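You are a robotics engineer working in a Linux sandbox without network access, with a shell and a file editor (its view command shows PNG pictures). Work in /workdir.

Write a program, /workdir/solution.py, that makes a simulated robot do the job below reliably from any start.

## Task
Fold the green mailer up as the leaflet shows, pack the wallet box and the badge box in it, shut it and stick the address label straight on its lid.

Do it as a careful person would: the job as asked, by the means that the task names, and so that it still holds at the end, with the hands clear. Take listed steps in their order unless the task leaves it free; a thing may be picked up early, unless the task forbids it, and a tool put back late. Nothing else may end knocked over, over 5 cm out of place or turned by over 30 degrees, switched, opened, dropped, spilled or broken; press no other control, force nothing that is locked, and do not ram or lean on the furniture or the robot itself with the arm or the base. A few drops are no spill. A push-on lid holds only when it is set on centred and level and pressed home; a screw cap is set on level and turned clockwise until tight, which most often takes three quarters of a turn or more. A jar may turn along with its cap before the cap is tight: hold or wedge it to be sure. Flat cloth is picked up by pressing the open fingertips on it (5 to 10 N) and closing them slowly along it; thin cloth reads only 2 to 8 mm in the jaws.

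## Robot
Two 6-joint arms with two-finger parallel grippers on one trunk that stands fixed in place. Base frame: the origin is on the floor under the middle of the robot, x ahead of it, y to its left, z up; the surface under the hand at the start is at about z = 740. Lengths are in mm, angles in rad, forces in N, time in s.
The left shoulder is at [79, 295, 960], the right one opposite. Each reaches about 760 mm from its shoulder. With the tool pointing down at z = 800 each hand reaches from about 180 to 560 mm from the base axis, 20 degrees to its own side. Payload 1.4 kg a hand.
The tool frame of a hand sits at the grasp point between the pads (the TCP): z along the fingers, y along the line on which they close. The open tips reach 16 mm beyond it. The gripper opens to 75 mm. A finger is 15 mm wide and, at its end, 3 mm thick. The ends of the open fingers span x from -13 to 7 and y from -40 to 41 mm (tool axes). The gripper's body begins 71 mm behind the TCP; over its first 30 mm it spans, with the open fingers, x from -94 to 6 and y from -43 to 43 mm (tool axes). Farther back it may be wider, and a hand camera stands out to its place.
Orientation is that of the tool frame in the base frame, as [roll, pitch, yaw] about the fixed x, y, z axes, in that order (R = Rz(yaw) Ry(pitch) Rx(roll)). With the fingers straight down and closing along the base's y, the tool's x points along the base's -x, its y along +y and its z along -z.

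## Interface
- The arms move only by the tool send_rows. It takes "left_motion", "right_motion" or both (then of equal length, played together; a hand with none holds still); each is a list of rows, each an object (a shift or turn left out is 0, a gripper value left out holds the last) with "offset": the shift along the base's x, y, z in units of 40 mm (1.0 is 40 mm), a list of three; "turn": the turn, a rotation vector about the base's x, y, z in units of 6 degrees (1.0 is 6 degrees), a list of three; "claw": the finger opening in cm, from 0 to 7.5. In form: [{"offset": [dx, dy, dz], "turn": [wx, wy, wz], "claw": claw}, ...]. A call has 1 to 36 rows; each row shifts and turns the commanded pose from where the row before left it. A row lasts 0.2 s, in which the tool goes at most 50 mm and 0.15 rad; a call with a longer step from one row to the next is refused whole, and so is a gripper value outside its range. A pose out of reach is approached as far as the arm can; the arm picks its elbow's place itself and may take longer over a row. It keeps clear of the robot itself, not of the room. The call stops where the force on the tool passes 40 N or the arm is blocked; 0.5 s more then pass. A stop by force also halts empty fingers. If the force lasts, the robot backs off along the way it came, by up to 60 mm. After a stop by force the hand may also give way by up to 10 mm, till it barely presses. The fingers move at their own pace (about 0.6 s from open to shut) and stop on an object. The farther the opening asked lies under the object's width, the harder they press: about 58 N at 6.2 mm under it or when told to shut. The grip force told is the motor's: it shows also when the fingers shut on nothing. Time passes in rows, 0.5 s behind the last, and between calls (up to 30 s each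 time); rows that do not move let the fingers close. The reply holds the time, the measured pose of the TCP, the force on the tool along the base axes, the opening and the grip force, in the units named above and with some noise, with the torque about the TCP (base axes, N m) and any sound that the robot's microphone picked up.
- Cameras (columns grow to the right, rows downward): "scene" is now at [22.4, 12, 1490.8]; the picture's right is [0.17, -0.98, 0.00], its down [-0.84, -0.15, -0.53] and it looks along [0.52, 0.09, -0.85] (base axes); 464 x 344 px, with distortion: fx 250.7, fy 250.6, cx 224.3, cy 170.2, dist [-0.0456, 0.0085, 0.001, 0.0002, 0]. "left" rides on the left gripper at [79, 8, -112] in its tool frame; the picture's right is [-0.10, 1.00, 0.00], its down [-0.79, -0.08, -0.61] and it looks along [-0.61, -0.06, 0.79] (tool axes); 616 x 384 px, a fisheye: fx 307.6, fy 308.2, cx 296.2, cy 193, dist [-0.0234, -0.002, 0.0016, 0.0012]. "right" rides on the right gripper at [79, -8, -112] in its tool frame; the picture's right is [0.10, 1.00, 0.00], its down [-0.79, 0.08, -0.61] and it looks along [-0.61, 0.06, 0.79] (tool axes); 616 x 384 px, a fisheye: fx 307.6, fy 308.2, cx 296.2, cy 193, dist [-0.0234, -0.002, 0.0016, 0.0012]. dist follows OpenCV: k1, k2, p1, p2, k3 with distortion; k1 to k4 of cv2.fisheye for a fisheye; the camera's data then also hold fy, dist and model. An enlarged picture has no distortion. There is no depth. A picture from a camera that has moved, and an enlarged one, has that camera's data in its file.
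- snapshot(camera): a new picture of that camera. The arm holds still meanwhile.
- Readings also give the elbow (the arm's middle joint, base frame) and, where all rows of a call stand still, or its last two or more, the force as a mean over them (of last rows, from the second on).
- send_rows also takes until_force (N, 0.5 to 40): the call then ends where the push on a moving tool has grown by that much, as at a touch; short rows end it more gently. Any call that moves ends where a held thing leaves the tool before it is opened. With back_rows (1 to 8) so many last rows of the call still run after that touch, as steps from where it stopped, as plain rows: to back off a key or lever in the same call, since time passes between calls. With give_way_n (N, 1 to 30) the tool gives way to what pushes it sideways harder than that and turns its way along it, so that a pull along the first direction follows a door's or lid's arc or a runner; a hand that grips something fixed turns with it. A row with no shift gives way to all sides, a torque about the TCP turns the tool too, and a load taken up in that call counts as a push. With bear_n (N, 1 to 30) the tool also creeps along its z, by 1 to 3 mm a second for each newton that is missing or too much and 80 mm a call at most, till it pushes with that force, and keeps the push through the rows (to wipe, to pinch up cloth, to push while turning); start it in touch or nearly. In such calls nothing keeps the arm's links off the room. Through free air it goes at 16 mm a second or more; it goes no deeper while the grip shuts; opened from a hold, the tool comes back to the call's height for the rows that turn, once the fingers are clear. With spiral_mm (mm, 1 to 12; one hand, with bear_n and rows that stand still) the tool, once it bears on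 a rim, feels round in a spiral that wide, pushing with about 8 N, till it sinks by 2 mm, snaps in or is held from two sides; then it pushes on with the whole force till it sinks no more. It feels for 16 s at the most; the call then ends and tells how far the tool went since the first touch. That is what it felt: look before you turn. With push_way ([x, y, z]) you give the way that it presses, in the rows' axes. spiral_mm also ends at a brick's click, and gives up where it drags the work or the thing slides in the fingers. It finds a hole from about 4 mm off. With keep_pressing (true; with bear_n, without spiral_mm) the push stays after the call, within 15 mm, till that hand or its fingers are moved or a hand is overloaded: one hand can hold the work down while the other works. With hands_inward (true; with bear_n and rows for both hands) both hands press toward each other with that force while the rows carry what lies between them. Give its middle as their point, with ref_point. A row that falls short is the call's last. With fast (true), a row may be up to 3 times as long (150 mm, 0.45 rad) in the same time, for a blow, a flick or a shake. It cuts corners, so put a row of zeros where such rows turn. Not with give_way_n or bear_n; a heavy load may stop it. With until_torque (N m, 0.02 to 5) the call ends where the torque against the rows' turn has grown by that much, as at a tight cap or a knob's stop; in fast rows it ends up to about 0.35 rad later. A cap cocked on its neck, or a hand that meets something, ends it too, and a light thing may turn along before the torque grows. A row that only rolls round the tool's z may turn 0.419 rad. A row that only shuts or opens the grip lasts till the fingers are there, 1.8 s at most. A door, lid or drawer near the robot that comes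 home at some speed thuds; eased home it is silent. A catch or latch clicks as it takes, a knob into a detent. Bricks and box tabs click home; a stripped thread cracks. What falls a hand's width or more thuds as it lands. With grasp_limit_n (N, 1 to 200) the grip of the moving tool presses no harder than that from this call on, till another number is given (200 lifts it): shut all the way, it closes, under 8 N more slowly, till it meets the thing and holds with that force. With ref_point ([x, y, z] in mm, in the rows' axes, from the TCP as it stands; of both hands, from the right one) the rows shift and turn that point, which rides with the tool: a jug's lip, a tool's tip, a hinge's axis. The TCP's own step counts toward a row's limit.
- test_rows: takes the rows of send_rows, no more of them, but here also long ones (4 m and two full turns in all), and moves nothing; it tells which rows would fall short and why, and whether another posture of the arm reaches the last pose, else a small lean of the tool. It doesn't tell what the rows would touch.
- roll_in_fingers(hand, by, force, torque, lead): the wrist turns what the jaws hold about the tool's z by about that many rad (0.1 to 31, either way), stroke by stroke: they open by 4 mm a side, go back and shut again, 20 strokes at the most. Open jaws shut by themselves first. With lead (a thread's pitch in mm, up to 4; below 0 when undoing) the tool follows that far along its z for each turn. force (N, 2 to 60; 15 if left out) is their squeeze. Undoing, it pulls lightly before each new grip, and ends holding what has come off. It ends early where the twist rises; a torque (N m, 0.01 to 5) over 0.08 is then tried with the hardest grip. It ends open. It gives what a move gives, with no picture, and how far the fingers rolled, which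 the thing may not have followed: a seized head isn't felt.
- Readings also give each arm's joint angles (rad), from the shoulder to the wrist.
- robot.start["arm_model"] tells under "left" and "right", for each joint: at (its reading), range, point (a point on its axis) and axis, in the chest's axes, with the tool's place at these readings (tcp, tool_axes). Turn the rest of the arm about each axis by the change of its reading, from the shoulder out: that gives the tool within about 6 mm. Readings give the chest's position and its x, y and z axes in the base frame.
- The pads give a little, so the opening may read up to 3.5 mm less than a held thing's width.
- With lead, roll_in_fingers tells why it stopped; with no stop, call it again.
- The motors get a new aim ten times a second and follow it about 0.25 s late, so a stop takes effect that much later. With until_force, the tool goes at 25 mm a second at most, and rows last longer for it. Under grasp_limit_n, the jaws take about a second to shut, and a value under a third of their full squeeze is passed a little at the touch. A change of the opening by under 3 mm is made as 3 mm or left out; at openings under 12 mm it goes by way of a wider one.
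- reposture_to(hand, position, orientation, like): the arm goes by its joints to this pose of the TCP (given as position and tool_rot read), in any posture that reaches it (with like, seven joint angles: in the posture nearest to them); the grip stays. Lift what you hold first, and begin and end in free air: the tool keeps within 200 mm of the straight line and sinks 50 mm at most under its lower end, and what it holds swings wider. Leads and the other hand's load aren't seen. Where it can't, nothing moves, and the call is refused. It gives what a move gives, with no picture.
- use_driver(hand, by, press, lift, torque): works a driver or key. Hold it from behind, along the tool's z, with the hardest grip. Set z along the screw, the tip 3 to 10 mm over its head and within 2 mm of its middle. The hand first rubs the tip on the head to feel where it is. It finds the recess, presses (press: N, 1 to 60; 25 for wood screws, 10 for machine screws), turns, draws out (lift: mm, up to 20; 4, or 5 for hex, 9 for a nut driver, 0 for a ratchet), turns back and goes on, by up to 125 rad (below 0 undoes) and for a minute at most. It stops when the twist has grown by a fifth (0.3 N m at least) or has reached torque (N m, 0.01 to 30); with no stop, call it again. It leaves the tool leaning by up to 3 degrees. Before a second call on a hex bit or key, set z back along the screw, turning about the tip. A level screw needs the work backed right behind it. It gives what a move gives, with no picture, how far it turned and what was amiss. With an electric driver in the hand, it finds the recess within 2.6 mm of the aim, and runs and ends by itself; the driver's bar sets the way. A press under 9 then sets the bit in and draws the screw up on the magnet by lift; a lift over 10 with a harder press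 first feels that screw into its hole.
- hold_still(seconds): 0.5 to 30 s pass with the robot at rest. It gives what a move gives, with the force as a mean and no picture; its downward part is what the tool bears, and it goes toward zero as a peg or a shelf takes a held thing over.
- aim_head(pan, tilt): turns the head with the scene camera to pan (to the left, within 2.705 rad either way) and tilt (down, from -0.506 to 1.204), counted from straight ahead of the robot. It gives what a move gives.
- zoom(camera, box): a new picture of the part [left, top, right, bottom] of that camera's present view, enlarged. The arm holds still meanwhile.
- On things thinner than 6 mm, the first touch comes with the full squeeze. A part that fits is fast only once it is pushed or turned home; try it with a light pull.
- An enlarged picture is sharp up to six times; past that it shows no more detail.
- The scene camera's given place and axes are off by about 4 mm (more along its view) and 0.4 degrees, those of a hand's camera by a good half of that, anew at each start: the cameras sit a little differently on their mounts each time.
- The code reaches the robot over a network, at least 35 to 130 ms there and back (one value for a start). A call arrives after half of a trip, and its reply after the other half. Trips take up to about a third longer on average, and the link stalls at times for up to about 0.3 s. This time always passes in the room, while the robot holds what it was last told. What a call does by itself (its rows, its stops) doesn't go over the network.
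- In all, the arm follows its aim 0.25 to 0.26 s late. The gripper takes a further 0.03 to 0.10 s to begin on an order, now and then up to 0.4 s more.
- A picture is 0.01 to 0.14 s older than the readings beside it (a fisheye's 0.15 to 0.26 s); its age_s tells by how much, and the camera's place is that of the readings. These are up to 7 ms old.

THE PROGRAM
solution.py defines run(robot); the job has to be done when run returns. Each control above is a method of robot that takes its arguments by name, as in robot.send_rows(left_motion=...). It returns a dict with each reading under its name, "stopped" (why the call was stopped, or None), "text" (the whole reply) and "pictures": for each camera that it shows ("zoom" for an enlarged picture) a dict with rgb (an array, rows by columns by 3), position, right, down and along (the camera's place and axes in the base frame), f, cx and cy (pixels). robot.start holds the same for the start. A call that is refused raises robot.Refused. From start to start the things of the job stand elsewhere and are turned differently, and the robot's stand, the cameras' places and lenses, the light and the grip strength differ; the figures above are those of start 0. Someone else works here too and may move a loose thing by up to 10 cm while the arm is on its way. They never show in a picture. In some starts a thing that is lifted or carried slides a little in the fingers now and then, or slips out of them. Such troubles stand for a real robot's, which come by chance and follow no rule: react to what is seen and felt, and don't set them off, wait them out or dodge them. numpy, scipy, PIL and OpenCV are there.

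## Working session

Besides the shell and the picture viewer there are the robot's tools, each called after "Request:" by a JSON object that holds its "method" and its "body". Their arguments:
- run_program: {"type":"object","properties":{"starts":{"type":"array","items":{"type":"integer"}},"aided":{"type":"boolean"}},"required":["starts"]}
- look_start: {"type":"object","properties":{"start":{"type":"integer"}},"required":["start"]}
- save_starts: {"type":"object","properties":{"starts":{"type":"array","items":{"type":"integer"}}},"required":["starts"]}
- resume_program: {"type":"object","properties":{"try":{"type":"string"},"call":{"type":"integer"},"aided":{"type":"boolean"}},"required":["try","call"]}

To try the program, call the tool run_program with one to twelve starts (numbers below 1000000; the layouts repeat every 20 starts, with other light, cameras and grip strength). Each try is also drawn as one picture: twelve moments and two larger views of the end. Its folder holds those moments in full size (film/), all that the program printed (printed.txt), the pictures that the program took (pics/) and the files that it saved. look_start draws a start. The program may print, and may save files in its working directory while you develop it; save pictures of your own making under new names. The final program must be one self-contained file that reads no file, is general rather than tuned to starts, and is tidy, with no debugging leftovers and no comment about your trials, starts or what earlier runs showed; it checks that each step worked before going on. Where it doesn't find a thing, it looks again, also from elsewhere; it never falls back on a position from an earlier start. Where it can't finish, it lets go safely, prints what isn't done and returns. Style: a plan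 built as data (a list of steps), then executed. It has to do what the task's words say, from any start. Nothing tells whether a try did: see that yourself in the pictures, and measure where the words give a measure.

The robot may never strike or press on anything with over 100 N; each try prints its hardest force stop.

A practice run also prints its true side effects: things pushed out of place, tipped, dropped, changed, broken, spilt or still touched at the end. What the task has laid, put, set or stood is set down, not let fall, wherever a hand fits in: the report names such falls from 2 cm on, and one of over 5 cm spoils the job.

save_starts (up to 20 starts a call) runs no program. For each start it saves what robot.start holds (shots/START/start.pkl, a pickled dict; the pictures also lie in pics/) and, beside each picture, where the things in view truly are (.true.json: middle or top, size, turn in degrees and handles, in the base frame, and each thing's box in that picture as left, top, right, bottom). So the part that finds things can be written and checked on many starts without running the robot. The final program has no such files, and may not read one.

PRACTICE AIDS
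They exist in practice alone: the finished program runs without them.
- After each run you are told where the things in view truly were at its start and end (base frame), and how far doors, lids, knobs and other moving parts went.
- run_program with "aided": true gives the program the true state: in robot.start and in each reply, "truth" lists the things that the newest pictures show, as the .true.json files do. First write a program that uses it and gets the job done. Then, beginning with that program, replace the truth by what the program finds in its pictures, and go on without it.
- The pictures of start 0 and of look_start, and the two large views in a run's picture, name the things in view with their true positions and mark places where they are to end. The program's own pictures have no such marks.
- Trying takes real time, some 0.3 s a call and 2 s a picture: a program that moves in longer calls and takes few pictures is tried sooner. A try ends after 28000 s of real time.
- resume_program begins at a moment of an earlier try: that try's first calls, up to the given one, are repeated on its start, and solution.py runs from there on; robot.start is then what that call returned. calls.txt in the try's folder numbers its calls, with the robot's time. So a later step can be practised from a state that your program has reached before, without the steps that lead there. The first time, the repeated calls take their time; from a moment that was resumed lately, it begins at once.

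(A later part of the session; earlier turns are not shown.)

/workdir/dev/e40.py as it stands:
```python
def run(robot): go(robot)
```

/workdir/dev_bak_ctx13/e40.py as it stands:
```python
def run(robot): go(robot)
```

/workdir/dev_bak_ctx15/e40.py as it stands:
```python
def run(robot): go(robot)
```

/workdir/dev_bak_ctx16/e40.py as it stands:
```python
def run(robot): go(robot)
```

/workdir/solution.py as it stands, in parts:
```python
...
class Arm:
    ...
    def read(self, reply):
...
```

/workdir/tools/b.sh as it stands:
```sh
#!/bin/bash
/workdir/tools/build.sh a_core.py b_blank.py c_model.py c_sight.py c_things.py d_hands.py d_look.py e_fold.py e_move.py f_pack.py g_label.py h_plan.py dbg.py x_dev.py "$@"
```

```bash
cd /workdir; cat dev/h_plan.py dev/e_fold.py
```

```text
# ---------------------------------------------------------------- the plan

class Step(NamedTuple):
    """Something to do: the act with its arguments, and how to see and to tell that it is done.

    done gets the hands and the number of tries made; without it, a step is done once its act has gone through."""
    what: str
    act: tuple
    done: object = None
    creases: tuple = ()
    place: tuple = None
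    see: tuple = ()
    tries: int = 4


def folded(least, relent=0):
    """The check that one of some creases is folded as far as given; each try lowers the demand by some degrees."""
    return lambda hands, tries: any(hands.mailer.angles[name] >= angle - relent * tries for name, angle in least.items())


def parked(name):
    return lambda hands, tries: parking(hands, name, hands.things[name].frame[:3, 3]) < 25 * (1 + tries)


def packed(name):
    return lambda hands, tries: name not in hands.things


def latched(wall):
    return lambda hands, tries: wall in hands.latched


def pressed_home(hands, tries):
    return tries > 0 and hands.mailer.angles["lid"] >= 86


def label_on_lid(hands, tries):
    return np.linalg.norm(gap(hands.label, hands.mailer.place @ ON_LID)[:3]) < 40


def make_plan():
    """The steps in groups. Within a group, a step that has come undone is done again."""
    middle, ears = (410, 10, -90), [f"{side} {end} ear" for side in SIDES for end in ("front", "back")]
    plan = [
        [Step("find the things and where the hands truly are", (survey,))],
        [Step(f"slide the {name} aside", (park, name), parked(name), see=(find_boxes,)) for name in GOODS],
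        [Step("crease the front wall", (lift_edge, "front wall", (-30, 30, -45, 45), 45),
              folded({"front wall": 18}, 1), ("front wall",), (365, 20, -80)),
         Step("crease the left wing", (lift_edge, "left wing", (14,), 40),
              folded({"left wing": 15, "back wall": 30}, 1), ("left wing",), (365, 20, -80)),
         Step("stand the back wall up", (swing_wall, "back wall"),
              folded({"back wall": 76}, 3), ("back wall", "lid", "left wing", "right wing"), (380, 20, -80))],
        [Step("stand the front wall up", (swing_wall, "front wall"),
              folded({"front wall": 82}, 3), ("front wall", "left front ear", "right front ear"), (420, 15, -100))],
        [Step(f"fold the {ear} in", (fold_ear, *ear.split()[:2]), folded({ear: 72}, 3), (ear,), (395, 10, -90)) for ear in ears]]
    for side in SIDES:
        outer, _, inner = walls = tuple(side_walls(side))
        plan.append([
            Step(f"crease the {inner}", (lift_edge, inner, (25, -25), 33, 0.5), folded({inner: 12, outer: 15}, 1), (inner,), middle),
            *(Step(f"tip the {end} wall upright", (tip_wall, end), folded({f"{end} wall": least}, 4), (f"{end} wall",), middle)
              for end, least in (("back", 75), ("front", 80)) if side == "left"),
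            Step(f"close the {side} side", (close_side, side), latched(outer), walls + tuple(ears), middle)])
    plan += [[Step(f"pack the {name}", (pack, name), packed(name), place=(385, 10, -90), see=(partial(look_for_box, name=name),))] for name in GOODS]
    bend = Step("bend the lid down", (bend_lid,), folded({"lid": 38}, 2), ("lid",), middle, (look_at_lid,))
    tuck = Step("tuck the flap in", (tuck_lid,), folded({"lid": 62}), ("lid",), middle, (look_at_lid,))
    press = Step("press the lid home", (press_lid,), pressed_home, ("lid",), middle, (look_at_lid,))
    lay = Step("lay the label on the lid", (lay_label,), label_on_lid, ("lid",), middle, (look_for_label,))
    smooth = Step("smooth the label down", (smooth_label,), None, ("lid",), middle, (look_for_label, look_at_lid))
    tabs = [Step(f"fold the {tab}", (fold_tab, side, tab), folded({tab: least, "lid": 38}, 2), (tab, "lid"), middle)
            for side, tab, least in (("right", "flap", 62), ("left", "left wing", 82), ("right", "right wing", 82))]
    return plan + [[*tabs, bend, tuck, press], [lay, smooth, bend, tuck, press._replace(done=folded({"lid": 86}))]]


def survey(hands):
    hands.rig.move({side: [Mark(hands.home(side), 0)] * 2 for side in SIDES})
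    find_blank(hands)
    calibrate(hands)
    find_label(hands)
    find_boxes(hands)


def attempt(hands, step):
    """Try a step once and look at what came of it. Tells whether its act went through."""
    before, through = hands.mailer, True
    try:
        for _ in range(4):
            if step.place is None or hands.pinch or not make_room(hands, step.place, *step.act):
                break
            hands.clear()
            look(hands)
        before = hands.mailer
        step.act[0](hands, *step.act[1:])
    except Trouble as trouble:
        print(f"Trying to {step.what}: {trouble}.")
        through = False
    hands.clear(upset=not through)
    if before is not None:
        look(hands, before, step.creases)
    for see in step.see:
        see(hands)
    return through


def execute(hands, plan):
    """Work the groups off, taking each from the plan when all its steps are done."""
    while plan:
        tries, through = dict.fromkeys((step.what for step in plan[0]), 0), set()
        while step := next((step for step in plan[0] if not (
                step.done(hands, tries[step.what]) if step.done else step.what in through)), None):
            if tries[step.what] == step.tries:
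                raise Trouble(f"{step.tries} tries to {step.what} have failed")
            for arm in hands.arms.values():
                arm.shunned = arm.shunned if tries[step.what] else []
            tries[step.what] += 1
            if attempt(hands, step):
                through.add(step.what)
        del plan[0]


def run(robot):
    hands, plan = Hands(Rig(robot)), make_plan()
    try:
        execute(hands, plan)
        print("The mailer is packed, shut and labelled.")
    except (Trouble, robot.Refused) as trouble:
        hands.clear(upset=True)
        print(f"Stopped, as {trouble}. Not done: {'; '.join(step.what for group in plan for step in group)}.")


# ---------------------------------------------------------------- folding

def reach_of(panel):
    """How far a panel reaches from its crease."""
    _, outline, at, out = PANELS[panel]
    return ((outline - at[:2]) @ out[:2]).max()


class Straddle:
    """The jaws set across a crease. Places are given outward from the crease and above the table."""

    def __init__(self, mailer, panel, station, lean, face):
        _, _, at, out = PANELS[panel]
        along = np.cross(out, UP)
        self.rot = mailer.place[:3, :3] @ turn(out, lean) @ pointing(face=face * along)
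        self.foot, self.out = carry(mailer.place, at * (1, 1, 0) + station * np.abs(along)), mailer.way(out)
        self.inner, self.reach = -np.sign(self.rot[:, 1] @ self.out), reach_of(panel)

    def tool(self, outward, height, roll, width):
        """The pose with the inner fingertip at a place and the hand rolled inward by so many degrees."""
        rot = turn(np.cross(self.out, UP), roll) @ self.rot
        place = self.foot + outward * self.out + (height + 5.5 * abs(rot[2, 0])) * UP
        return holding(rot, TIP + (0, self.inner * width / 2, 0), place)


def straddles(hands, side, panel, stations, path, shapes=None, touched=(*PANELS, "table"), other=None):
    """The ways to set the jaws across a crease, each with its ease, the best first."""
    ways = [Straddle(hands.mailer, panel, station, lean, face)
            for station in stations for lean in range(-50, 51, 10) for face in (1, -1)]
    tools, widths = np.array([[mark.tool for mark in path(way)] for way in ways]), [m.claw for m in path(ways[0])]
    scores = hands.rate(side, tools, widths, shapes, touched, other)
    merit = np.minimum(scores, 1.1) + [-0.6 * way.rot[2, 2] for way in ways]
    return [(merit[i], scores[i], ways[i]) for i in np.argsort(-merit)]


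BEHIND = 7


def crease_path(way, roll):
    return [Mark(way.tool(-BEHIND, CARD + up, r, 70), 70) for up, r in ((30, 6), (0, -2), (0, roll / 2), (0, roll), (30, roll))]


def crease(hands, side, way, roll, spare):
    """Press behind the crease with one fingertip, feel for the panel's edge with the other and roll it up.

    A first short stroke lifts the edge off the table. The jaws are to span the panel and so much to spare."""
    rig, arm, behind = hands.rig, hands.arms[side], BEHIND
    wide, tight = min(way.reach + 18, 75), way.reach - 12

    def set_at(tilt, width, claw=None, rows=1, force=20):
        tool = way.tool(-behind, CARD, tilt, width)
        return Mark(tool, claw, -min(force, strongest(arm, tool)) * UP - 0.1 * force * way.out, rows)

    def set_down():
        rig.move({side: [way.tool(-behind, CARD + 8, 6, wide)]}, step=12)
        rig.settle(side, 2.5, 2)
        rig.move({side: [set_at(6, wide, rows=2, force=3), set_at(6, wide, rows=4)]}, step=8)

    def catches(tilt):
        rig.move({side: [set_at(tilt + 2, wide, wide, 3), set_at(tilt, wide, rows=2),
                         set_at(tilt, way.reach + 5, tight, 9)]}, slips=1, grasp_limit_n=5)
        return arm.width > tight + 3

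    def roll_up(tilt, angle, seconds):
        rig.move({side: [set_at(r, arm.width) for r in np.linspace(tilt, angle, 5)]}, step=7, slips=1, grasp_limit_n=6)
        kept = arm.width > tight + 5
        rig.wait(seconds if kept else 0.5)
        rig.move({side: [Mark(arm.aim, 75, 0.6 * arm.wanted), set_at(angle, 75, rows=2, force=0)]
                  + [Mark(way.tool(-behind, CARD + 8, r, wide), wide) for r in np.linspace(angle, 6, 4)]}, step=15, slips=1)
        return kept

    hands.travel(side, way.tool(-behind, CARD + 28, 6, wide), wide)
    tilt = 3.5
    for angle, seconds in ((20, 2), (roll, 9), (roll, 9), (roll, 9)):
        set_down()
        tilt = next((tilt for tilt in np.arange(tilt, -6, -1.5) if catches(tilt)), None)
        if tilt is None or not catches(tilt - 2):
            raise Trouble("the fingertip doesn't find the edge of the card")
        astray = arm.width - way.reach - spare
        if roll_up(tilt - 2, angle, seconds) and angle == roll and astray < 3:
            return
        behind -= np.clip(0.8 * astray, -4, 4)
        tilt -= angle == roll


def lift_edge(hands, panel, stations, roll, spare=4):
    """Bend a flat panel up far enough for a finger to get under it. The outer fingertip has to stay on the table."""
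    options, roll = [], roll - 0.5 * max(hands.mailer.angles[panel], 0)
    for side in SIDES:
        for merit, score, way in straddles(hands, side, panel, stations, lambda way: crease_path(way, roll))[:12]:
            force = np.mean([strongest(hands.arms[side], mark.tool).clip(0, 22) for mark in crease_path(way, roll)[1:4:2]])
            inside = (way.foot[0] + 70 * way.out[0] - hands.near - 10) / 20
            options.append((merit + force / 11 + min(inside, 1), min(score, inside, (force - 12) / 8), side, way))
    _, score, side, way = max(options, key=lambda option: option[0])
    hands.need(score, f"get under the {panel}")
    hands.draw_back(OTHER[side])
    crease(hands, side, way, roll, spare)
    hands.rig.move({side: [way.tool(-BEHIND, 45, 6, 75)]})
    hands.mailer = hands.mailer.folded({panel: 0.5 * (roll + hands.mailer.angles[panel])})


def push(hands, side, stages, spots, what, seconds=9, back=1, width=0):
    """One hand holds the base down while the other pushes through the stages, waits, and goes part of the way back."""
    holder, shapes = OTHER[side], [stage.mailer for stage in stages]
    tools, score = hands.lay_out(side, stages)
    hold, room = hands.find_hold(holder, spots, shapes, filling(hands.arms[side], tools), width)
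    if room < 0.8:
        hold, room = hands.find_hold(holder, spots, shapes, np.array([[*stage.tip, 25] for stage in stages]), width)
        tools, score = hands.lay_out(side, stages, filling(hands.arms[holder], hold.tool, width))
    hands.need(min(score, room), what)
    hold_down(hands, holder, hold)
    hands.travel(side, tools[0])
    hands.rig.move({side: [Mark(tool, force=1.5 * stage.way) for tool, stage in zip(tools[1:-back], stages[1:])]}, step=9)
    hands.rig.wait(seconds)
    hands.rig.move({side: list(tools[-back:])}, step=15)
    hands.mailer = stages[-1].mailer


def on_panel(mailer, angles, panel, x, y, off=0.0, **more):
    """The stage in which the fingertips push on a panel's outer face, or stand off from it."""
    shape = mailer.folded(angles)
    return Stage(shape.at(panel, x, y, -off), shape.way(UP, panel), shape, **more)


def hold_down(hands, side, hold):
    """Press the mailer down with a hand, unless it does so there already."""
    arm = hands.arms[side]
    pressing = np.linalg.norm(arm.wanted) > 5
    if not pressing or np.linalg.norm(gap(arm.aim, hold.tool)) > 0.01:
        if pressing:
            hands.let_go(side)
        if ease(arm, raised(hold.tool, 25)[None], hold.claw, [], other=hands.filled(OTHER[side]))[0] < 1:
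            hands.draw_back(OTHER[side])
        hands.press(side, hold)


# For each wall: the tab by which it is swung, where that is pinched, the slants to try, and the push per 100 degrees.
SWINGS = {"back wall": ("wing", (96, 168), np.arange(-15, 46, 7.5), 2.4),
          "front wall": ("front ear", (98, -84), -np.arange(15, 61, 7.5), 2.4)}


def plan_swing(hands, side, wall, end):
    """The best way in which a hand goes to a tab, swings the wall over to an angle and back, and leaves."""
    m, way = hands.mailer, WAY[side]
    tab, (x, y), slants, _ = SWINGS[wall]
    tab, start, fingers = f"{side} {tab}", max(m.angles[wall], 5), turn(UP, way * slants) @ (-way, 0, 0)
    grasps = np.concatenate([hand((way * x, y, CARD / 2), fingers, face * np.cross(fingers, UP)) for face in (1, -1)])
    shapes = [m.folded({wall: a, "lid": 0, tab: 0}) for a in np.r_[np.linspace(start, end, 8), 0.8 * end, 0.6 * end]]
    steep = max(m.angles[tab] - 22, 0) * (start < 30)
    bends = [(first, middle, last) for first in (20 + steep / 2 if start < 30 else m.angles[tab]) + np.array([0, 10, 20])
             for middle in (0, -10) + (10,) * (wall == "back wall") for last in (-10, -20, -30)]
    swings = np.concatenate([
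        np.stack([shape.folded({tab: np.interp(shape.angles[wall], (start, 88, 142), bend)}).frames[tab] @ grasps
                  for shape in shapes], 1) for bend in bends])
    rots, spot = swings[:, :1, :3, :3], m.at(tab, way * x, y)
    lowest = spot[2] - np.abs(rots[..., 2, :2]) @ (5.5, 20.5)
    astride = holding(rots, TIP, spot + np.maximum(TABLE + 3 - lowest, 0)[..., None] * UP)
    outside = pose(38 * unit(np.tan(np.radians(steep)) * UP - unit(rots[..., 2] * (1, 1, 0)))) @ astride
    paths = np.concatenate([raised(outside, 25), outside, astride, swings, swings[:, -1:] @ pose((0, 0, -55))], 1)
    scores = np.minimum(hands.rate(side, paths[:, :2], 36), hands.rate(
        side, paths[:, 1:], [36, 36] + [0] * 10 + [30], [m, m, *shapes, shapes[-1]], (tab, PANELS[tab][0])))
    best = (np.minimum(scores, 1.1) - np.linspace(0, 0.05, len(scores))).argmax()
    return scores[best], paths[best], shapes


def swing_wall(hands, wall):
    """Pinch a tab that stands off the table and swing its wall far over, so that it springs back to nearly upright."""
    tab, (x, y) = SWINGS[wall][:2]
    sides = [side for side in SIDES if hands.mailer.at(f"{side} {tab}", WAY[side] * x, y)[2] > TABLE + 7] or ["left"]
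    for end in (142, 134, 125, 105, 80):
        score, path, shapes, side = max(((*plan_swing(hands, side, wall, end), side) for side in sides), key=lambda plan: plan[0])
        if score > 0.5:
            break
    hold, room = hands.find_hold(OTHER[side], on_side_wall(-WAY[side]), shapes, filling(hands.arms[side], path), 66)
    hands.need(min(score, room, (end - 70) / 72, (end - hands.mailer.angles[wall] / 0.6) / 25), f"swing the {wall} up")
    hold_down(hands, OTHER[side], hold)
    hands.travel(side, path[0], claw=36)
    lifts = [Mark(tool, force=(0.5 + SWINGS[wall][3] * shape.angles[wall] / 100) * shape.way(UP, wall))
             for tool, shape in zip(path[4:-3], shapes[1:])]
    hands.rig.move({side: [path[1], path[2], Mark(path[3], 0, rows=5), *lifts]}, step=9, grasp_limit_n=45)
    hands.rig.wait(10)
    hands.rig.move({side: [*path[-3:-1], Mark(path[-2], 30, rows=3), path[-1]]}, step=12)
    hands.mailer = shapes[-1]


def on_side_wall(way):
    return [(way * x, y) for x, y in ((165, 0), (175, 0), (187, 0))]


def fold_ear(hands, side, end):
    m, ear, way, sign = hands.mailer, f"{side} {end} ear", WAY[side], -1 if end == "front" else 1
    start = m.angles[ear]
    steps = [(start, 18), (start, 2)] + [(a, 0) for a in (30, 60, 85, 105, 125) if a > start + 10] + [(105, 4), (75, 18)]
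    reached = np.maximum.accumulate([a for a, _ in steps])
    wall = f"{end} wall"
    stages = [on_panel(m, {ear: a, wall: m.angles[wall] - np.interp(a, (85, 125), (0, 6))}, ear,
                       way * 116, sign * np.interp(far, (30, 85, 125), (67, 72, 67)), off)
              for (a, off), far in zip(steps, reached)]
    spots = [(-way * x, y) for x in (25, 45, 5) for y in (0, -20, 20)]
    push(hands, side, stages, spots, f"fold the {ear}", back=2)


def bear_on_ears(hands, side, *ends):
    """Lay the fingers' edges on one or both ears of a side and draw them down and toward the middle.

    That stands their walls upright, which brings the ears' tops below the fold of the side walls."""
    m, way, both = hands.mailer, WAY[side], len(ends) > 1
    ears = {f"{side} {end} ear": -1 if end == "front" else 1 for end in ends}
    upright = {f"{end} wall": 92 for end in ends} | {ear: max(m.angles[ear], 84) for ear in ears}
    shapes = [m.folded({f"{side} wing": -10})] * 3 + [m.folded(upright | {f"{side} wing": -20})] * 2
    spots = np.array([[shape.at(ear, way * 109, sign * 103.4) for ear, sign in ears.items()] for shape in shapes])
    widths = (np.linalg.norm(spots[:, -1] - spots[:, 0], axis=1) - (6, 6, 6, 8, 20)).clip(0, 75)
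    onward = (0, 0, 0, 1, 4) if both else -sum(ears.values()) * np.array([0, 0, 1, 3, 9])
    places = spots.mean(1) + m.way(np.c_[np.zeros(5), onward, (22, 0, 0, 0, -3)])
    leans = [(45, 1, (-12, 0, 7.5)), (35, 1, (-7, 0, 13))] + [(lean, face, TIP) for lean in (0, 15) for face in (1, -1)]
    paths = np.array([holding(m.place[:3, :3] @ turn((0, 1, 0), way * lean) @ pointing(face=(-way * face, 0, 0)),
                              edge, places) for lean, face, edge in leans])
    scores = hands.rate(side, paths, widths, shapes, tuple(ears), hands.filled(OTHER[side]))
    best = (np.minimum(scores, 0.8) - np.linspace(0, 0.2, len(leans))).argmax()
    hands.need(scores[best], "stand the walls up")
    forces = np.minimum((5, 14, 14, 14) if both else (4, 9, 9, 7), strongest(hands.arms[side], paths[best, -1]))
    hands.travel(side, paths[best, 0], widths[0])
    hands.rig.settle(side, 3, 2)
    hands.rig.move({side: [Mark(tool, width, -force * UP, 4, True)
                           for tool, width, force in zip(paths[best, 1:], widths[1:], forces)]}, step=6, slips=2, grasp_limit_n=30)
    hands.mailer = shapes[-1].folded({f"{side} wing": m.angles[f"{side} wing"]})


def tip_wall(hands, end):
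    """Folding its ears leaves a wall leaning back, by the friction in its crease. Tip it upright once."""
    bear_on_ears(hands, "right", end)
    hands.rig.wait(3)
    hands.let_go("right", 35)
    hands.mailer = hands.mailer.folded({f"{end} wall": 80})


# The way of the jaws that close a side. Each mark holds the inner fingertip's place (outward from the outer wall's
# crease and above the table), the hand's tilt, the opening, and the push downward and inward.
# The fingertip doesn't slide on the card under load, so it keeps its distance from the crease that is to fold.
WALL_UNDER = [(140, 16, 50, 0, 0, 0), (127, 7, 50, 0, 0, 0), (108, 7, 50, 0, 0, 0), (104, 20, 50, 0, 0, 0),
              (97, 39, 50, 0, 0, 0), (79, 67, 48, 10, 0, 0), (48, 91, 46, 20, 0, 0.5), (4, 103, 44, 20, 0, 1),
              (50, 90, 46, 20, 0, 0)]
WALL_BEHIND = [(90, 58, 48, 20, 0, 0), (66, 40, 50, 20, 0, 0), (48, 61, 48, 30, 0, 0.5), (22, 75, 46, 44, 0, 1)]
# Pushed close above the wall's top and drawn away from it, it is this that folds, and not the inner wall.
WALL_OVER = [(-8, 77, 46, 50, 0, 2), (-18, 76, 44, 52, 1, 3.5), (-27, 73, 40, 54, 2.5, 3), (-35, 68, 35, 56, 3, 2),
             (-42, 62, 30, 58, 3.5, 0.5), (-39, 69, 33, 56, 2, 0)]
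# The flat of the finger folds the wall's top as far as it goes; its spring then drives the tab down into the slot.
WALL_IRON = [(-30, 67, 45, 46, 1, 2), (-21, 61, 55, 39, 2, 2), (-21, 56, 55, 39, 6, 2), (-21, 50, 55, 39, 18, 2),
             (-22, 48, 55, 41, 22, 1)]
WALL_DOWN = [(-28, 52, 35, 37, 2, 2), (-33, 40, 10, 35, 2, 1), (-33, 28, 0, 35, 3, 0), (-22, 22, 0, 24, 2, 0),
             (-14, 18, 0, 16, 2, 0), (-8.5, 14, 0, 0, 3, 0)]
WALL_AGAIN = [(-11, 13, 0, 14, 1, 0), (-8.5, 12, 0, 0, 3, 0)]
WALL_UP = [(-14, 13, 0, 16, 0, 0), (-25, 24, 0, 27, 0, 1), (-35, 46, 12, 38, 0, 2), (-37, 63, 32, 46, 0, 2)]
WALL_OFF = [(-22, 58, 55, 41, 0, 0), (-22, 74, 55, 58, 0, 0), (8, 105, 50, 58, 0, 0)]


def wall_marks(way, path, hardest=0):
    return [Mark(way.tool(x, z, -tilt, width or 10), width, -min(down, hardest) * UP - inward * way.out,
                 1 + 2 * bool(down), bool(width)) for x, z, tilt, width, down, inward in path]


def side_walls(side):
    return [f"{side} {name}" for name in ("outer wall", "wall top", "inner wall")]


def closed_side(side):
    return (*side_walls(side), f"{side} front ear", f"{side} back ear")


def tuck_ears(hands, side):
    """Push both ears of a side far in with the open fingers, or they would jam the rising wall."""
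    m, way, ears = hands.mailer, WAY[side], [f"{side} front ear", f"{side} back ear"]
    start = min(m.angles[ear] for ear in ears)
    moments = [(start, start - 25, 30), (start, start - 15, 0), (90, 90, 0), (115, 115, 0), (140, 140, 0), (90, 80, 0), (85, 70, 30)]
    shapes = [m.folded(dict.fromkeys(ears, angle)) for angle, _, _ in moments]
    ends = np.array([[m.folded({ear: angle}).at(ear, way * 114, y, -4) + height * UP for ear, y in zip(ears, (-72, 72))]
                     for _, angle, height in moments])
    widths = np.linalg.norm(ends[:, 1] - ends[:, 0], axis=1).clip(30, 55) - 2
    paths = np.array([holding(m.place[:3, :3] @ turn((1, 0, 0), slant) @ turn((0, 1, 0), way * lean)
                              @ pointing(face=(way * face, 0, 0)), TIP, ends.mean(1))
                      for slant in (0, 6) for lean, face in ((46, 1), (40, 1), (35, -1), (45, -1), (25, -1))])
    scores = hands.rate(side, paths, widths, shapes, ears, hands.filled(OTHER[side]))
    best = (np.minimum(scores, 0.8) - np.linspace(0, 0.1, len(paths))).argmax()
    hands.need(scores[best], f"push the {side} ears in")
    marks = [Mark(tool, width, m.way((-way * push, 0, 0)), gradual=True)
             for tool, width, push in zip(paths[best], widths, (0, 0, 1, 2, 3, 0, 0))]
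    hands.travel(side, marks[0].tool, widths[0])
    hands.rig.move({side: marks[1:5]}, step=8, grasp_limit_n=25)
    hands.rig.wait(9)
    hands.rig.move({side: marks[5:]}, step=8)
    hands.mailer = shapes[-1]


def on_wall_top(mailer, side):
    """Poses that bear on the top of a closed side wall: with the fingers' sloping edge, and then with their tips."""
    way = WAY[side]
    leans = [(45, 1, (-12, 0, 7.5)), (35, 1, (-7, 0, 13))] + [(lean, face, TIP) for lean in (15, 0) for face in (1, -1)]
    return np.array([holding(mailer.place[:3, :3] @ turn(UP, yaw) @ turn((0, 1, 0), way * lean)
                             @ pointing(face=(-way * face, 0, 0)), edge, mailer.at("base", way * 78, -7, 62))
                     for lean, face, edge in leans for yaw in (0, -25, 25)])


def wall_hold(hands, side, other):
    """The best pose in which to bear on a closed side wall, and its ease."""
    tools = on_wall_top(hands.mailer, side)
    scores = hands.rate(side, np.stack([raised(tools, 25), tools], 1), 0, touched=closed_side(side), other=other)
    best = (np.minimum(scores, 0.8) - np.linspace(0, 0.2, len(scores))).argmax()
    return Mark(tools[best], 0), scores[best]


def squared(side):
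    return dict.fromkeys((*closed_side(side), "front wall", "back wall"), 89)


def close_side(hands, side):
    """Close a side, which is done when its tab has clicked. A wall that stays upright only lacks a push on its top."""
    rig, rise = hands.rig, hands.mailer.angles[f"{side} outer wall"]
    if rise < 35:
        rig.heard = ""
    elif rise > 80 and "click" not in rig.heard:
        hold, room = wall_hold(hands, side, None)
        hands.need(room, f"press on the {side} wall")
        hands.draw_back(OTHER[side])
        hands.press(side, hold, 15)
        hands.let_go(side)
    try:
        if "click" not in rig.heard:
            roll_wall(hands, side)
    finally:
        if "click" in rig.heard:
            hands.mailer = hands.mailer.folded(squared(side))
            hands.latched |= set(squared(side))


def roll_wall(hands, side):
    """Raise a side wall, fold it over the ears and squeeze it till its tab clicks into the floor."""
    m, rig, holder, walls = hands.mailer, hands.rig, OTHER[side], side_walls(side)
    flat_yet = bool(m.angles[walls[0]] < 35)
    rise = WALL_UNDER * flat_yet + WALL_BEHIND + WALL_OVER
    shut, whole = m.folded(squared(side) | {f"{side} wing": -15}), rise + WALL_IRON + WALL_DOWN + WALL_OFF
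    spots = [(-WAY[side] * x, y) for x in (25, 10, 40, 55) for y in (0, -20, 20)]
    shapes, options = [m] * (len(rise) - 7) + [shut] * (len(whole) - len(rise) + 7), []
    second = m.angles[f"{holder} outer wall"] > 80
    for _, score, way in straddles(hands, side, walls[0], (0, -10, 10), lambda way: wall_marks(way, whole),
                                      shapes, (*closed_side(side), "table", "base"))[:8]:
        marks = wall_marks(way, whole[len(rise) - 8:])
        filled = np.vstack([filling(hands.arms[side], *mark[:2]) for mark in marks])
        hold, room = wall_hold(hands, holder, filled) if second else hands.find_hold(holder, spots, [m], filled)
        hardest = 1.1 * strongest(hands.arms[side], wall_marks(way, WALL_IRON)[-1].tool)
        options.append((min(score, room, (hardest - 14) / 7, 0.9), -len(options), way, hardest, hold))
        if options[-1][0] >= 0.9:
            break
    score, _, way, hardest, hold = max(options, key=lambda option: option[:2])
    hands.need(score, f"close the {side} side")

    def go(path, step=6):
        rig.move({side: wall_marks(way, path, hardest)}, step=step, slips=5, grasp_limit_n=30)

    hands.draw_back(side)
    hands.press(holder, hold, 17 if second else 24)
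    if second and flat_yet:
        tuck_ears(hands, side)
    hands.travel(side, *wall_marks(way, rise)[0][:2])
    go(rise[1:], 8)
    if not second:
        hands.mailer = m.folded(dict(zip(walls, (90, 40, 45))))
        hands.let_go(holder)
        bear_on_ears(hands, holder, "front", "back")
    go(WALL_IRON)
    for _ in range(3):
        if "click" in rig.heard:
            break
        rig.wait(9)
        go(WALL_DOWN + 2 * WALL_AGAIN + WALL_UP + WALL_IRON)
    go(WALL_OFF, 10)
    hands.mailer = hands.mailer.folded(dict(zip(walls, (55, 50, 65))))
```

```bash
cd /workdir; tools/b.sh e40.py; python3 -c "import ast;ast.parse(open('solution.py').read())"; rm -rf dev_bak_ctx17; cp -r dev dev_bak_ctx17
```

```text
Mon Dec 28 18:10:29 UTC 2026
```

Request:
{"method": "run_program", "body": {"starts": [400,401,403,404,405,407,408,409,412,415,417,419], "aided": true}}

```text
start 400: the program ran to its end; ended at 2084 s after 568 calls; force stops 1, the hardest at 40 N; side effects: none; picture: runs/110_start400/film.png
truly, at the start (base frame, mm): green mailer middle [420.0, 78.0, 741.0], turned -69.0 degrees; wallet box middle [583.0, 266.0, 751.0], turned -171.0 degrees; green mailer inside top [424.0, 80.0, 743.0], turned -69.0 degrees; badge box middle [429.0, 450.0, 748.0], turned -175.0 degrees; address label middle [433.0, -249.0, 815.0], turned -88.0 degrees; green mailer front wall middle [345.0, 49.0, 741.0], turned to 0.0 degrees (shut 90.0, open 0.0); green mailer right front ear middle [382.0, -46.0, 741.0], turned to -0.0 degrees (shut 90.0, open 0.0); green mailer left inner wall middle [356.0, 244.0, 741.0], turned to -0.0 degrees (shut 90.0, open 0.0); green mailer left wall top middle [367.0, 214.0, 741.0], turned to -0.0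 degrees (shut 90.0, open 0.0); green mailer left front ear middle [309.0, 145.0, 741.0], turned to -0.0 degrees (shut 90.0, open 0.0); green mailer left outer wall middle [379.0, 184.0, 741.0], turned to 0.0 degrees (shut 90.0, open 0.0); green mailer right outer wall middle [460.0, -27.0, 741.0], turned to -0.0 degrees (shut 90.0, open 0.0); green mailer right wall top middle [472.0, -58.0, 741.0], turned to -0.0 degrees (shut 90.0, open 0.0); green mailer left back ear middle [457.0, 202.0, 741.0], turned to 0.0 degrees (shut 90.0, open 0.0); green mailer right inner wall middle [484.0, -88.0, 741.0], turned to -0.0 degrees (shut 90.0, open 0.0); green mailer back wall middle [496.0, 107.0, 741.0], turned to -0.0 degrees (shut 90.0, open 0.0)
truly, at the end (base frame, mm): green mailer middle [384.0, 48.0, 741.0], turned -65.0 degrees; wallet box middle [395.0, 54.0, 752.0], turned 116.0 degrees; badge box middle [401.0, 52.0, 769.0], turned 115.0 degrees; address label middle [433.0, -249.0, 815.0], turned -88.0 degrees; label feeder middle [473.0, -247.0, 777.0], turned -88.0 degrees; green mailer left lid wing middle [367.0, 120.0, 842.0], turned to 87.9 degrees (shut 90.0, open 0.0); green mailer left wall top middle [350.0, 121.0, 800.0], turned to 93.1 degrees (shut 90.0, open 0.0); green mailer left outer wall middle [349.0, 124.0, 771.0], turned to 89.5 degrees (shut 90.0, open 0.0); green mailer left inner wall middle [352.0, 117.0, 771.0], turned to 86.2 degrees (shut 90.0, open 0.0); hanger bar middle [475.0, -696.0, 746.0], turned 180.0 degrees; green mailer tuck flap middle [380.0, 46.0, 891.0], turned to 82.9 degrees (shut 90.0, open 0.0); green mailer lid middle [417.0, 63.0, 848.0], turned to 16.1 degrees (shut 90.0, open 0.0)
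truly, parts that move: green mailer front wall turns from 90 (shut) to 0 (open) degrees: 0 at the start, 0 to 139.9 on the way, 89.6 at the end; green mailer right front ear turns from 90 (shut) to 0 (open) degrees: -0 at the start, -30.1 to 146.9 on the way, 89.4 at the end; green mailer left inner wall turns from 90 (shut) to 0 (open) degrees: -0 at the start, -0.5 to 105.2 on the way, 86.2 at the end; green mailer left wall top turns from 90 (shut) to 0 (open) degrees: -0 at the start, -0.7 to 95.1 on the way, 93.1 at the end; green mailer left front ear turns from 90 (shut) to 0 (open) degrees: -0 at the start, -19.1 to 129.6 on the way, 89.4 at the end; green mailer left outer wall turns from 90 (shut) to 0 (open) degrees: 0 at the start, -1.6 to 92.1 on the way, 89.5 at the end; green mailer right outer wall turns from 90 (shut) to 0 (open) degrees: -0 at the start, -4.5 to 90.4 on the way, 89.6 at the end; green mailer right wall top turns from 90 (shut) to 0 (open) degrees: -0 at the start, -0.3 to 98.3 on the way, 94.2 at the end
Trying to stand the back wall up: a move was stopped in row 6 (right hand): the force on the tool passed its limit at 40 N (the readings are from afte
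STOPPED 4 tries to bend the lid down have failed

start 401: the program ran to its end; ended at 1378 s after 383 calls; force stops 0; side effects: none; picture: runs/110_start401/film.png
truly, at the start (base frame, mm): green mailer middle [314.0, 115.0, 741.0], turned -77.0 degrees; wallet box middle [412.0, 325.0, 749.0], turned 123.0 degrees; green mailer inside top [318.0, 116.0, 743.0], turned -77.0 degrees; badge box middle [558.0, 371.0, 748.0], turned -84.0 degrees; address label middle [452.0, -255.0, 815.0], turned -61.0 degrees; green mailer right front ear middle [261.0, -3.0, 741.0], turned to -0.0 degrees (shut 90.0, open 0.0); green mailer right wall top middle [348.0, -27.0, 741.0], turned to -0.0 degrees (shut 90.0, open 0.0); green mailer right outer wall middle [340.0, 5.0, 741.0], turned to -0.0 degrees (shut 90.0, open 0.0); green mailer right inner wall middle [356.0, -58.0, 741.0], turned to -0.0 degrees (shut 90.0, open 0.0); green mailer front wall middle [236.0, 97.0, 741.0], turned to 0.0 degrees (shut 90.0, open 0.0); green mailer right back ear middle [415.0, 34.0, 741.0], turned to 0.0 degrees (shut 90.0, open 0.0); green mailer left wall top middle [280.0, 257.0, 741.0], turned to -0.0 degrees (shut 90.0, open 0.0); green mailer left outer wall middle [288.0, 225.0, 741.0], turned to -0.0 degrees (shut 90.0, open 0.0); green mailer left inner wall middle [273.0, 288.0, 741.0], turned to -0.0 degrees (shut 90.0, open 0.0); green mailer left back ear middle [368.0, 233.0, 741.0], turned to 0.0 degrees (shut 90.0, open 0.0); green mailer left front ear middle [213.0, 196.0, 741.0], turned to -0.0 degrees (shut 90.0, open 0.0)
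truly, at the end (base frame, mm): green mailer middle [424.0, 80.0, 741.0], turned -79.0 degrees; wallet box middle [411.0, 384.0, 749.0], turned 124.0 degrees; green mailer inside top [428.0, 80.0, 743.0], turned -79.0 degrees; badge box middle [502.0, 462.0, 748.0], turned -84.0 degrees; address label middle [452.0, -255.0, 815.0], turned -61.0 degrees; green mailer left lid wing middle [463.0, 182.0, 850.0], turned to -4.9 degrees (shut 90.0, open 0.0); hanger bar middle [375.0, -696.0, 746.0], turned 180.0 degrees; green mailer left wall top middle [409.0, 158.0, 800.0], turned to 91.0 degrees (shut 90.0, open 0.0); label feeder middle [487.0, -235.0, 777.0], turned -61.0 degrees; green mailer left outer wall middle [408.0, 162.0, 771.0], turned to 89.5 degrees (shut 90.0, open 0.0); green mailer left inner wall middle [410.0, 155.0, 772.0], turned to 88.3 degrees (shut 90.0, open 0.0); green mailer left back ear middle [438.0, 164.0, 770.0], turned to 89.4 degrees (shut 90.0, open 0.0); green mailer tuck flap middle [481.0, 90.0, 926.0], turned to 0.1 degrees (shut 90.0, open 0.0); green mailer lid middle [478.0, 90.0, 850.0], turned to -0.8 degrees (shut 90.0, open 0.0); green mailer front wall middle [373.0, 70.0, 771.0], turned to 88.6 degrees (shut 90.0, open 0.0)
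truly, parts that move: green mailer right front ear turns from 90 (shut) to 0 (open) degrees: -0 at the start, -19.6 to 127.7 on the way, 68.3 at the end; green mailer right wall top turns from 90 (shut) to 0 (open) degrees: -0 at the start, -1.8 to 0.9 on the way, -0.1 at the end; green mailer right outer wall turns from 90 (shut) to 0 (open) degrees: -0 at the start, -1.4 to 2 on the way, 0 at the end; green mailer right inner wall turns from 90 (shut) to 0 (open) degrees: -0 at the start, -0 to 51.2 on the way, 26.8 at the end; green mailer front wall turns from 90 (shut) to 0 (open) degrees: 0 at the start, 0 to 141.3 on the way, 88.6 at the end; green mailer right back ear turns from 90 (shut) to 0 (open) degrees: 0 at the start, -4.7 to 132.7 on the way, 72.9 at the end; green mailer left wall top turns from 90 (shut) to 0 (open) degrees: -0 at the start, -5.5 to 98.3 on the way, 91 at the end; green mailer left outer wall turns from 90 (shut) to 0 (open) degrees: -0 at the start, -2.3 to 90.4 on the way, 89.5 at the end
Trying to close the right side: there is no room to close the right side.
Trying to close the right side: there is no room to close the right side.
Trying to close the right side: there is no room to close the right side.
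Trying to close the right side: there is no room to close the right side.
STOPPED 4 tries to close the right side have failed

start 403: the program ran to its end; ended at 2413 s after 699 calls; force stops 1, the hardest at 40 N; side effects: none; picture: runs/110_start403/film.png
truly, at the start (base frame, mm): green mailer middle [290.0, 157.0, 741.0], turned -114.0 degrees; wallet box middle [346.0, 336.0, 752.0], turned -107.0 degrees; green mailer inside top [294.0, 156.0, 743.0], turned -114.0 degrees; badge box middle [511.0, 352.0, 748.0], turned -122.0 degrees; address label middle [512.0, -269.0, 815.0], turned -122.0 degrees; green mailer right inner wall middle [219.0, -6.0, 741.0], turned to 0.0 degrees (shut 90.0, open 0.0); green mailer right wall top middle [231.0, 24.0, 741.0], turned to 0.0 degrees (shut 90.0, open 0.0); green mailer right back ear middle [322.0, 31.0, 741.0], turned to 0.0 degrees (shut 90.0, open 0.0); green mailer right outer wall middle [245.0, 54.0, 741.0], turned to 0.0 degrees (shut 90.0, open 0.0); green mailer right lid wing middle [400.0, 7.0, 741.0], turned to 0.0 degrees (shut 90.0, open 0.0); green mailer right front ear middle [176.0, 95.0, 742.0], turned to -0.0 degrees (shut 90.0, open 0.0); green mailer back wall middle [364.0, 125.0, 741.0], turned to -0.0 degrees (shut 90.0, open 0.0); green mailer left front ear middle [258.0, 283.0, 742.0], turned to -0.0 degrees (shut 90.0, open 0.0); green mailer lid middle [437.0, 93.0, 741.0], turned to -0.0 degrees (shut 90.0, open 0.0); green mailer left outer wall middle [335.0, 261.0, 741.0], turned to -0.0 degrees (shut 90.0, open 0.0); green mailer left wall top middle [349.0, 291.0, 741.0], turned to -0.0 degrees (shut 90.0, open 0.0)
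truly, at the end (base frame, mm): address label middle [379.0, 18.0, 800.0], turned -71.0 degrees; hanger bar middle [375.0, -696.0, 746.0], turned 180.0 degrees; label feeder middle [546.0, -291.0, 777.0], turned -122.0 degrees; green mailer left wall top middle [355.0, 110.0, 800.0], turned to 93.3 degrees (shut 90.0, open 0.0); green mailer left outer wall middle [354.0, 113.0, 771.0], turned to 89.5 degrees (shut 90.0, open 0.0); green mailer left inner wall middle [356.0, 106.0, 771.0], turned to 86.0 degrees (shut 90.0, open 0.0); green mailer left lid wing middle [358.0, 102.0, 777.0], turned to 90.1 degrees (shut 90.0, open 0.0)
truly, parts that move: green mailer right inner wall turns from 90 (shut) to 0 (open) degrees: 0 at the start, -0.2 to 98.9 on the way, 85.2 at the end; green mailer right wall top turns from 90 (shut) to 0 (open) degrees: 0 at the start, -1.3 to 98.1 on the way, 94.1 at the end; green mailer right back ear turns from 90 (shut) to 0 (open) degrees: 0 at the start, -3.6 to 147.7 on the way, 89.5 at the end; green mailer right outer wall turns from 90 (shut) to 0 (open) degrees: 0 at the start, -3 to 90.4 on the way, 89.6 at the end; green mailer right lid wing turns from 90 (shut) to 0 (open) degrees: 0 at the start, -10 to 148.5 on the way, 89 at the end; green mailer right front ear turns from 90 (shut) to 0 (open) degrees: -0 at the start, -30 to 151.4 on the way, 89.4 at the end; green mailer back wall turns from 90 (shut) to 0 (open) degrees: -0 at the start, -0 to 92.8 on the way, 91.2 at the end; green mailer left front ear turns from 90 (shut) to 0 (open) degrees: -0 at the start, -17.4 to 133.2 on the way, 89.4 at the end
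Trying to pack the wallet box: the wallet box isn't where it was.
Trying to smooth the label down: a move was stopped in row 20 (right hand): the force on the tool passed its limit at 40 N (the readings are from afte
DONE

start 404: the program ran to its end; ended at 2046 s after 587 calls; force stops 1, the hardest at 40 N; side effects: none; picture: runs/110_start404/film.png
truly, at the start (base frame, mm): green mailer middle [284.0, 62.0, 742.0], turned -70.0 degrees; wallet box middle [232.0, 290.0, 751.0], turned -177.0 degrees; green mailer inside top [287.0, 64.0, 743.0], turned -70.0 degrees; badge box middle [345.0, 283.0, 748.0], turned -5.0 degrees; address label middle [368.0, -330.0, 815.0], turned -119.0 degrees; green mailer left back ear middle [323.0, 186.0, 741.0], turned to 0.0 degrees (shut 90.0, open 0.0); green mailer left lid wing middle [403.0, 205.0, 741.0], turned to 0.0 degrees (shut 90.0, open 0.0); green mailer left wall top middle [234.0, 199.0, 742.0], turned to -0.0 degrees (shut 90.0, open 0.0); green mailer left outer wall middle [245.0, 168.0, 742.0], turned to 0.0 degrees (shut 90.0, open 0.0); green mailer left inner wall middle [223.0, 229.0, 742.0], turned to -0.0 degrees (shut 90.0, open 0.0); green mailer back wall middle [360.0, 90.0, 741.0], turned to 0.0 degrees (shut 90.0, open 0.0); green mailer lid middle [434.0, 117.0, 741.0], turned to -0.0 degrees (shut 90.0, open 0.0); green mailer right front ear middle [244.0, -61.0, 742.0], turned to -0.0 degrees (shut 90.0, open 0.0); green mailer right outer wall middle [322.0, -44.0, 742.0], turned to -0.0 degrees (shut 90.0, open 0.0); green mailer right wall top middle [334.0, -75.0, 742.0], turned to -0.0 degrees (shut 90.0, open 0.0); green mailer right inner wall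 middle [345.0, -105.0, 742.0], turned to -0.0 degrees (shut 90.0, open 0.0)
truly, at the end (base frame, mm): address label middle [368.0, -330.0, 815.0], turned -119.0 degrees; label feeder middle [403.0, -350.0, 777.0], turned -119.0 degrees; green mailer left wall top middle [382.0, 186.0, 800.0], turned to 94.0 degrees (shut 90.0, open 0.0); green mailer left outer wall middle [382.0, 190.0, 771.0], turned to 89.5 degrees (shut 90.0, open 0.0); green mailer left inner wall middle [383.0, 183.0, 771.0], turned to 85.2 degrees (shut 90.0, open 0.0); green mailer left lid wing middle [386.0, 179.0, 777.0], turned to 89.0 degrees (shut 90.0, open 0.0); hanger bar middle [375.0, -746.0, 746.0], turned 180.0 degrees; green mailer lid middle [404.0, 109.0, 798.0], turned to 91.4 degrees (shut 90.0, open 0.0); green mailer front wall middle [354.0, 95.0, 771.0], turned to 89.2 degrees (shut 90.0, open 0.0); green mailer back wall middle [453.0, 123.0, 771.0], turned to 91.2 degrees (shut 90.0, open 0.0)
truly, parts that move: green mailer left back ear turns from 90 (shut) to 0 (open) degrees: 0 at the start, -3.6 to 130.9 on the way, 89.5 at the end; green mailer left lid wing turns from 90 (shut) to 0 (open) degrees: 0 at the start, -29.7 to 149.9 on the way, 89 at the end; green mailer left wall top turns from 90 (shut) to 0 (open) degrees: -0 at the start, -0.3 to 97.7 on the way, 94 at the end; green mailer left outer wall turns from 90 (shut) to 0 (open) degrees: 0 at the start, -0.1 to 90.4 on the way, 89.5 at the end; green mailer left inner wall turns from 90 (shut) to 0 (open) degrees: -0 at the start, -0.9 to 105.2 on the way, 85.2 at the end; green mailer back wall turns from 90 (shut) to 0 (open) degrees: 0 at the start, 0 to 92.7 on the way, 91.2 at the end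; green mailer lid turns from 90 (shut) to 0 (open) degrees: -0 at the start, -2.3 to 91.5 on the way, 91.4 at the end; green mailer right front ear turns from 90 (shut) to 0 (open) degrees: -0 at the start, -9 to 142.2 on the way, 89.4 at the end
Trying to crease the front wall: a move was stopped in row 13 (left hand): the force on the tool passed its limit at 40 N (the readings are from after
Trying to crease the left wing: the fingertip doesn't find the edge of the card.
Trying to lay the label on the lid: the label isn't where it was.
Trying to lay the label on the lid: the label isn't where it was.
Trying to lay the label on the lid: the label isn't where it was.
Trying to lay the label on the lid: the label isn't where it was.
STOPPED 4 tries to lay the label on the lid have failed

start 405: the program ran to its end; ended at 1788 s after 475 calls; force stops 0; side effects: none; picture: runs/110_start405/film.png
truly, at the start (base frame, mm): green mailer middle [334.0, 62.0, 741.0], turned -57.0 degrees; wallet box middle [323.0, 293.0, 749.0], turned 141.0 degrees; green mailer inside top [338.0, 64.0, 743.0], turned -57.0 degrees; badge box middle [627.0, 306.0, 748.0], turned -71.0 degrees; address label middle [329.0, -351.0, 815.0], turned -79.0 degrees; green mailer right front ear middle [322.0, -67.0, 741.0], turned to -0.0 degrees (shut 90.0, open 0.0); green mailer front wall middle [266.0, 19.0, 741.0], turned to 0.0 degrees (shut 90.0, open 0.0); green mailer right outer wall middle [395.0, -33.0, 741.0], turned to -0.0 degrees (shut 90.0, open 0.0); green mailer right wall top middle [413.0, -61.0, 741.0], turned to -0.0 degrees (shut 90.0, open 0.0); green mailer left outer wall middle [274.0, 158.0, 741.0], turned to -0.0 degrees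 (shut 90.0, open 0.0); green mailer left wall top middle [256.0, 185.0, 741.0], turned to -0.0 degrees (shut 90.0, open 0.0); green mailer left inner wall middle [239.0, 212.0, 741.0], turned to -0.0 degrees (shut 90.0, open 0.0); green mailer left back ear middle [346.0, 191.0, 741.0], turned to 0.0 degrees (shut 90.0, open 0.0); green mailer right inner wall middle [430.0, -88.0, 741.0], turned to -0.0 degrees (shut 90.0, open 0.0); green mailer left front ear middle [212.0, 106.0, 741.0], turned to -0.0 degrees (shut 90.0, open 0.0); green mailer back wall middle [403.0, 106.0, 741.0], turned to -0.0 degrees (shut 90.0, open 0.0)
truly, at the end (base frame, mm): green mailer middle [409.0, 109.0, 741.0], turned -80.0 degrees; green mailer inside top [413.0, 110.0, 743.0], turned -80.0 degrees; badge box middle [504.0, 394.0, 748.0], turned -71.0 degrees; address label middle [329.0, -351.0, 815.0], turned -79.0 degrees; label feeder middle [369.0, -343.0, 777.0], turned -79.0 degrees; green mailer left lid wing middle [446.0, 210.0, 851.0], turned to -3.1 degrees (shut 90.0, open 0.0); green mailer left wall top middle [396.0, 189.0, 800.0], turned to 93.9 degrees (shut 90.0, open 0.0); green mailer left outer wall middle [395.0, 192.0, 771.0], turned to 89.6 degrees (shut 90.0, open 0.0); green mailer left inner wall middle [397.0, 185.0, 771.0], turned to 85.4 degrees (shut 90.0, open 0.0); green mailer tuck flap middle [460.0, 118.0, 926.0], turned to 0.1 degrees (shut 90.0, open 0.0); hanger bar middle [425.0, -746.0, 746.0], turned 180.0 degrees; green mailer lid middle [460.0, 118.0, 850.0], turned to -0.2 degrees (shut 90.0, open 0.0); green mailer front wall middle [359.0, 101.0, 771.0], turned to 90.9 degrees (shut 90.0, open 0.0); green mailer back wall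 middle [460.0, 118.0, 771.0], turned to 90.2 degrees (shut 90.0, open 0.0)
truly, parts that move: green mailer right front ear turns from 90 (shut) to 0 (open) degrees: -0 at the start, -8.9 to 143 on the way, 84.9 at the end; green mailer front wall turns from 90 (shut) to 0 (open) degrees: 0 at the start, 0 to 140.8 on the way, 90.9 at the end; green mailer right outer wall turns from 90 (shut) to 0 (open) degrees: -0 at the start, -1.7 to 90.5 on the way, 14.7 at the end; green mailer right wall top turns from 90 (shut) to 0 (open) degrees: -0 at the start, -0.4 to 57 on the way, 3.4 at the end; green mailer left outer wall turns from 90 (shut) to 0 (open) degrees: -0 at the start, -0.2 to 90.4 on the way, 89.6 at the end; green mailer left wall top turns from 90 (shut) to 0 (open) degrees: -0 at the start, -0.2 to 99.2 on the way, 93.9 at the end; green mailer left inner wall turns from 90 (shut) to 0 (open) degrees: -0 at the start, -0.1 to 108.2 on the way, 85.4 at the end; green mailer left back ear turns from 90 (shut) to 0 (open) degrees: 0 at the start, -6.6 to 128.9 on the way, 89.4 at the end
Trying to crease the left wing: the fingertip doesn't find the edge of the card.
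Trying to close the right side: there is no room to push the right ears in.
Trying to close the right side: there is no room to push the right ears in.
STOPPED 4 tries to close the right side have failed

start 407: the program ran to its end; ended at 2421 s after 680 calls; force stops 1, the hardest at 40 N; side effects: none; picture: runs/110_start407/film.png
truly, at the start (base frame, mm): green mailer middle [311.0, 195.0, 741.0], turned -82.0 degrees; wallet box middle [584.0, 301.0, 751.0], turned -42.0 degrees; green mailer inside top [315.0, 196.0, 743.0], turned -82.0 degrees; badge box middle [470.0, 484.0, 748.0], turned 48.0 degrees; address label middle [529.0, -138.0, 815.0], turned -94.0 degrees; green mailer right inner wall middle [337.0, 19.0, 742.0], turned to -0.0 degrees (shut 90.0, open 0.0); green mailer right wall top middle [332.0, 51.0, 742.0], turned to -0.0 degrees (shut 90.0, open 0.0); green mailer right front ear middle [247.0, 82.0, 741.0], turned to -0.0 degrees (shut 90.0, open 0.0); green mailer right outer wall middle [327.0, 83.0, 742.0], turned to -0.0 degrees (shut 90.0, open 0.0); green mailer right back ear middle [404.0, 105.0, 742.0], turned to -0.0 degrees (shut 90.0, open 0.0); green mailer front wall middle [231.0, 184.0, 741.0], turned to 0.0 degrees (shut 90.0, open 0.0); green mailer left outer wall middle [295.0, 307.0, 741.0], turned to 0.0 degrees (shut 90.0, open 0.0); green mailer left wall top middle [290.0, 340.0, 741.0], turned to -0.0 degrees (shut 90.0, open 0.0); green mailer left back ear middle [375.0, 308.0, 741.0], turned to 0.0 degrees (shut 90.0, open 0.0); green mailer left inner wall middle [285.0, 371.0, 742.0], turned to -0.0 degrees (shut 90.0, open 0.0); green mailer left front ear middle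 [217.0, 285.0, 741.0], turned to 0.0 degrees (shut 90.0, open 0.0)
truly, at the end (base frame, mm): address label middle [381.0, -9.0, 800.0], turned -90.0 degrees; hanger bar middle [425.0, -646.0, 746.0], turned 180.0 degrees; green mailer right wall top middle [380.0, -79.0, 800.0], turned to 94.1 degrees (shut 90.0, open 0.0); green mailer left wall top middle [388.0, 81.0, 800.0], turned to 93.9 degrees (shut 90.0, open 0.0); green mailer right outer wall middle [380.0, -83.0, 771.0], turned to 89.6 degrees (shut 90.0, open 0.0); green mailer left outer wall middle [388.0, 84.0, 771.0], turned to 89.5 degrees (shut 90.0, open 0.0); green mailer right inner wall middle [380.0, -76.0, 771.0], turned to 85.2 degrees (shut 90.0, open 0.0); green mailer right lid wing middle [381.0, -71.0, 777.0], turned to 90.9 degrees (shut 90.0, open 0.0); green mailer left inner wall middle [387.0, 77.0, 771.0], turned to 85.4 degrees (shut 90.0, open 0.0)
truly, parts that move: green mailer right inner wall turns from 90 (shut) to 0 (open) degrees: -0 at the start, -1 to 98.2 on the way, 85.2 at the end; green mailer right wall top turns from 90 (shut) to 0 (open) degrees: -0 at the start, -0.6 to 98.5 on the way, 94.1 at the end; green mailer right front ear turns from 90 (shut) to 0 (open) degrees: -0 at the start, -30.3 to 140.6 on the way, 89.4 at the end; green mailer right outer wall turns from 90 (shut) to 0 (open) degrees: -0 at the start, -4.3 to 90.4 on the way, 89.6 at the end; green mailer right back ear turns from 90 (shut) to 0 (open) degrees: -0 at the start, -0.1 to 148.7 on the way, 89.5 at the end; green mailer front wall turns from 90 (shut) to 0 (open) degrees: 0 at the start, 0 to 141.5 on the way, 89.3 at the end; green mailer left outer wall turns from 90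 (shut) to 0 (open) degrees: 0 at the start, -0.6 to 90.4 on the way, 89.5 at the end; green mailer left wall top turns from 90 (shut) to 0 (open) degrees: -0 at the start, -0.5 to 97.9 on the way, 93.9 at the end
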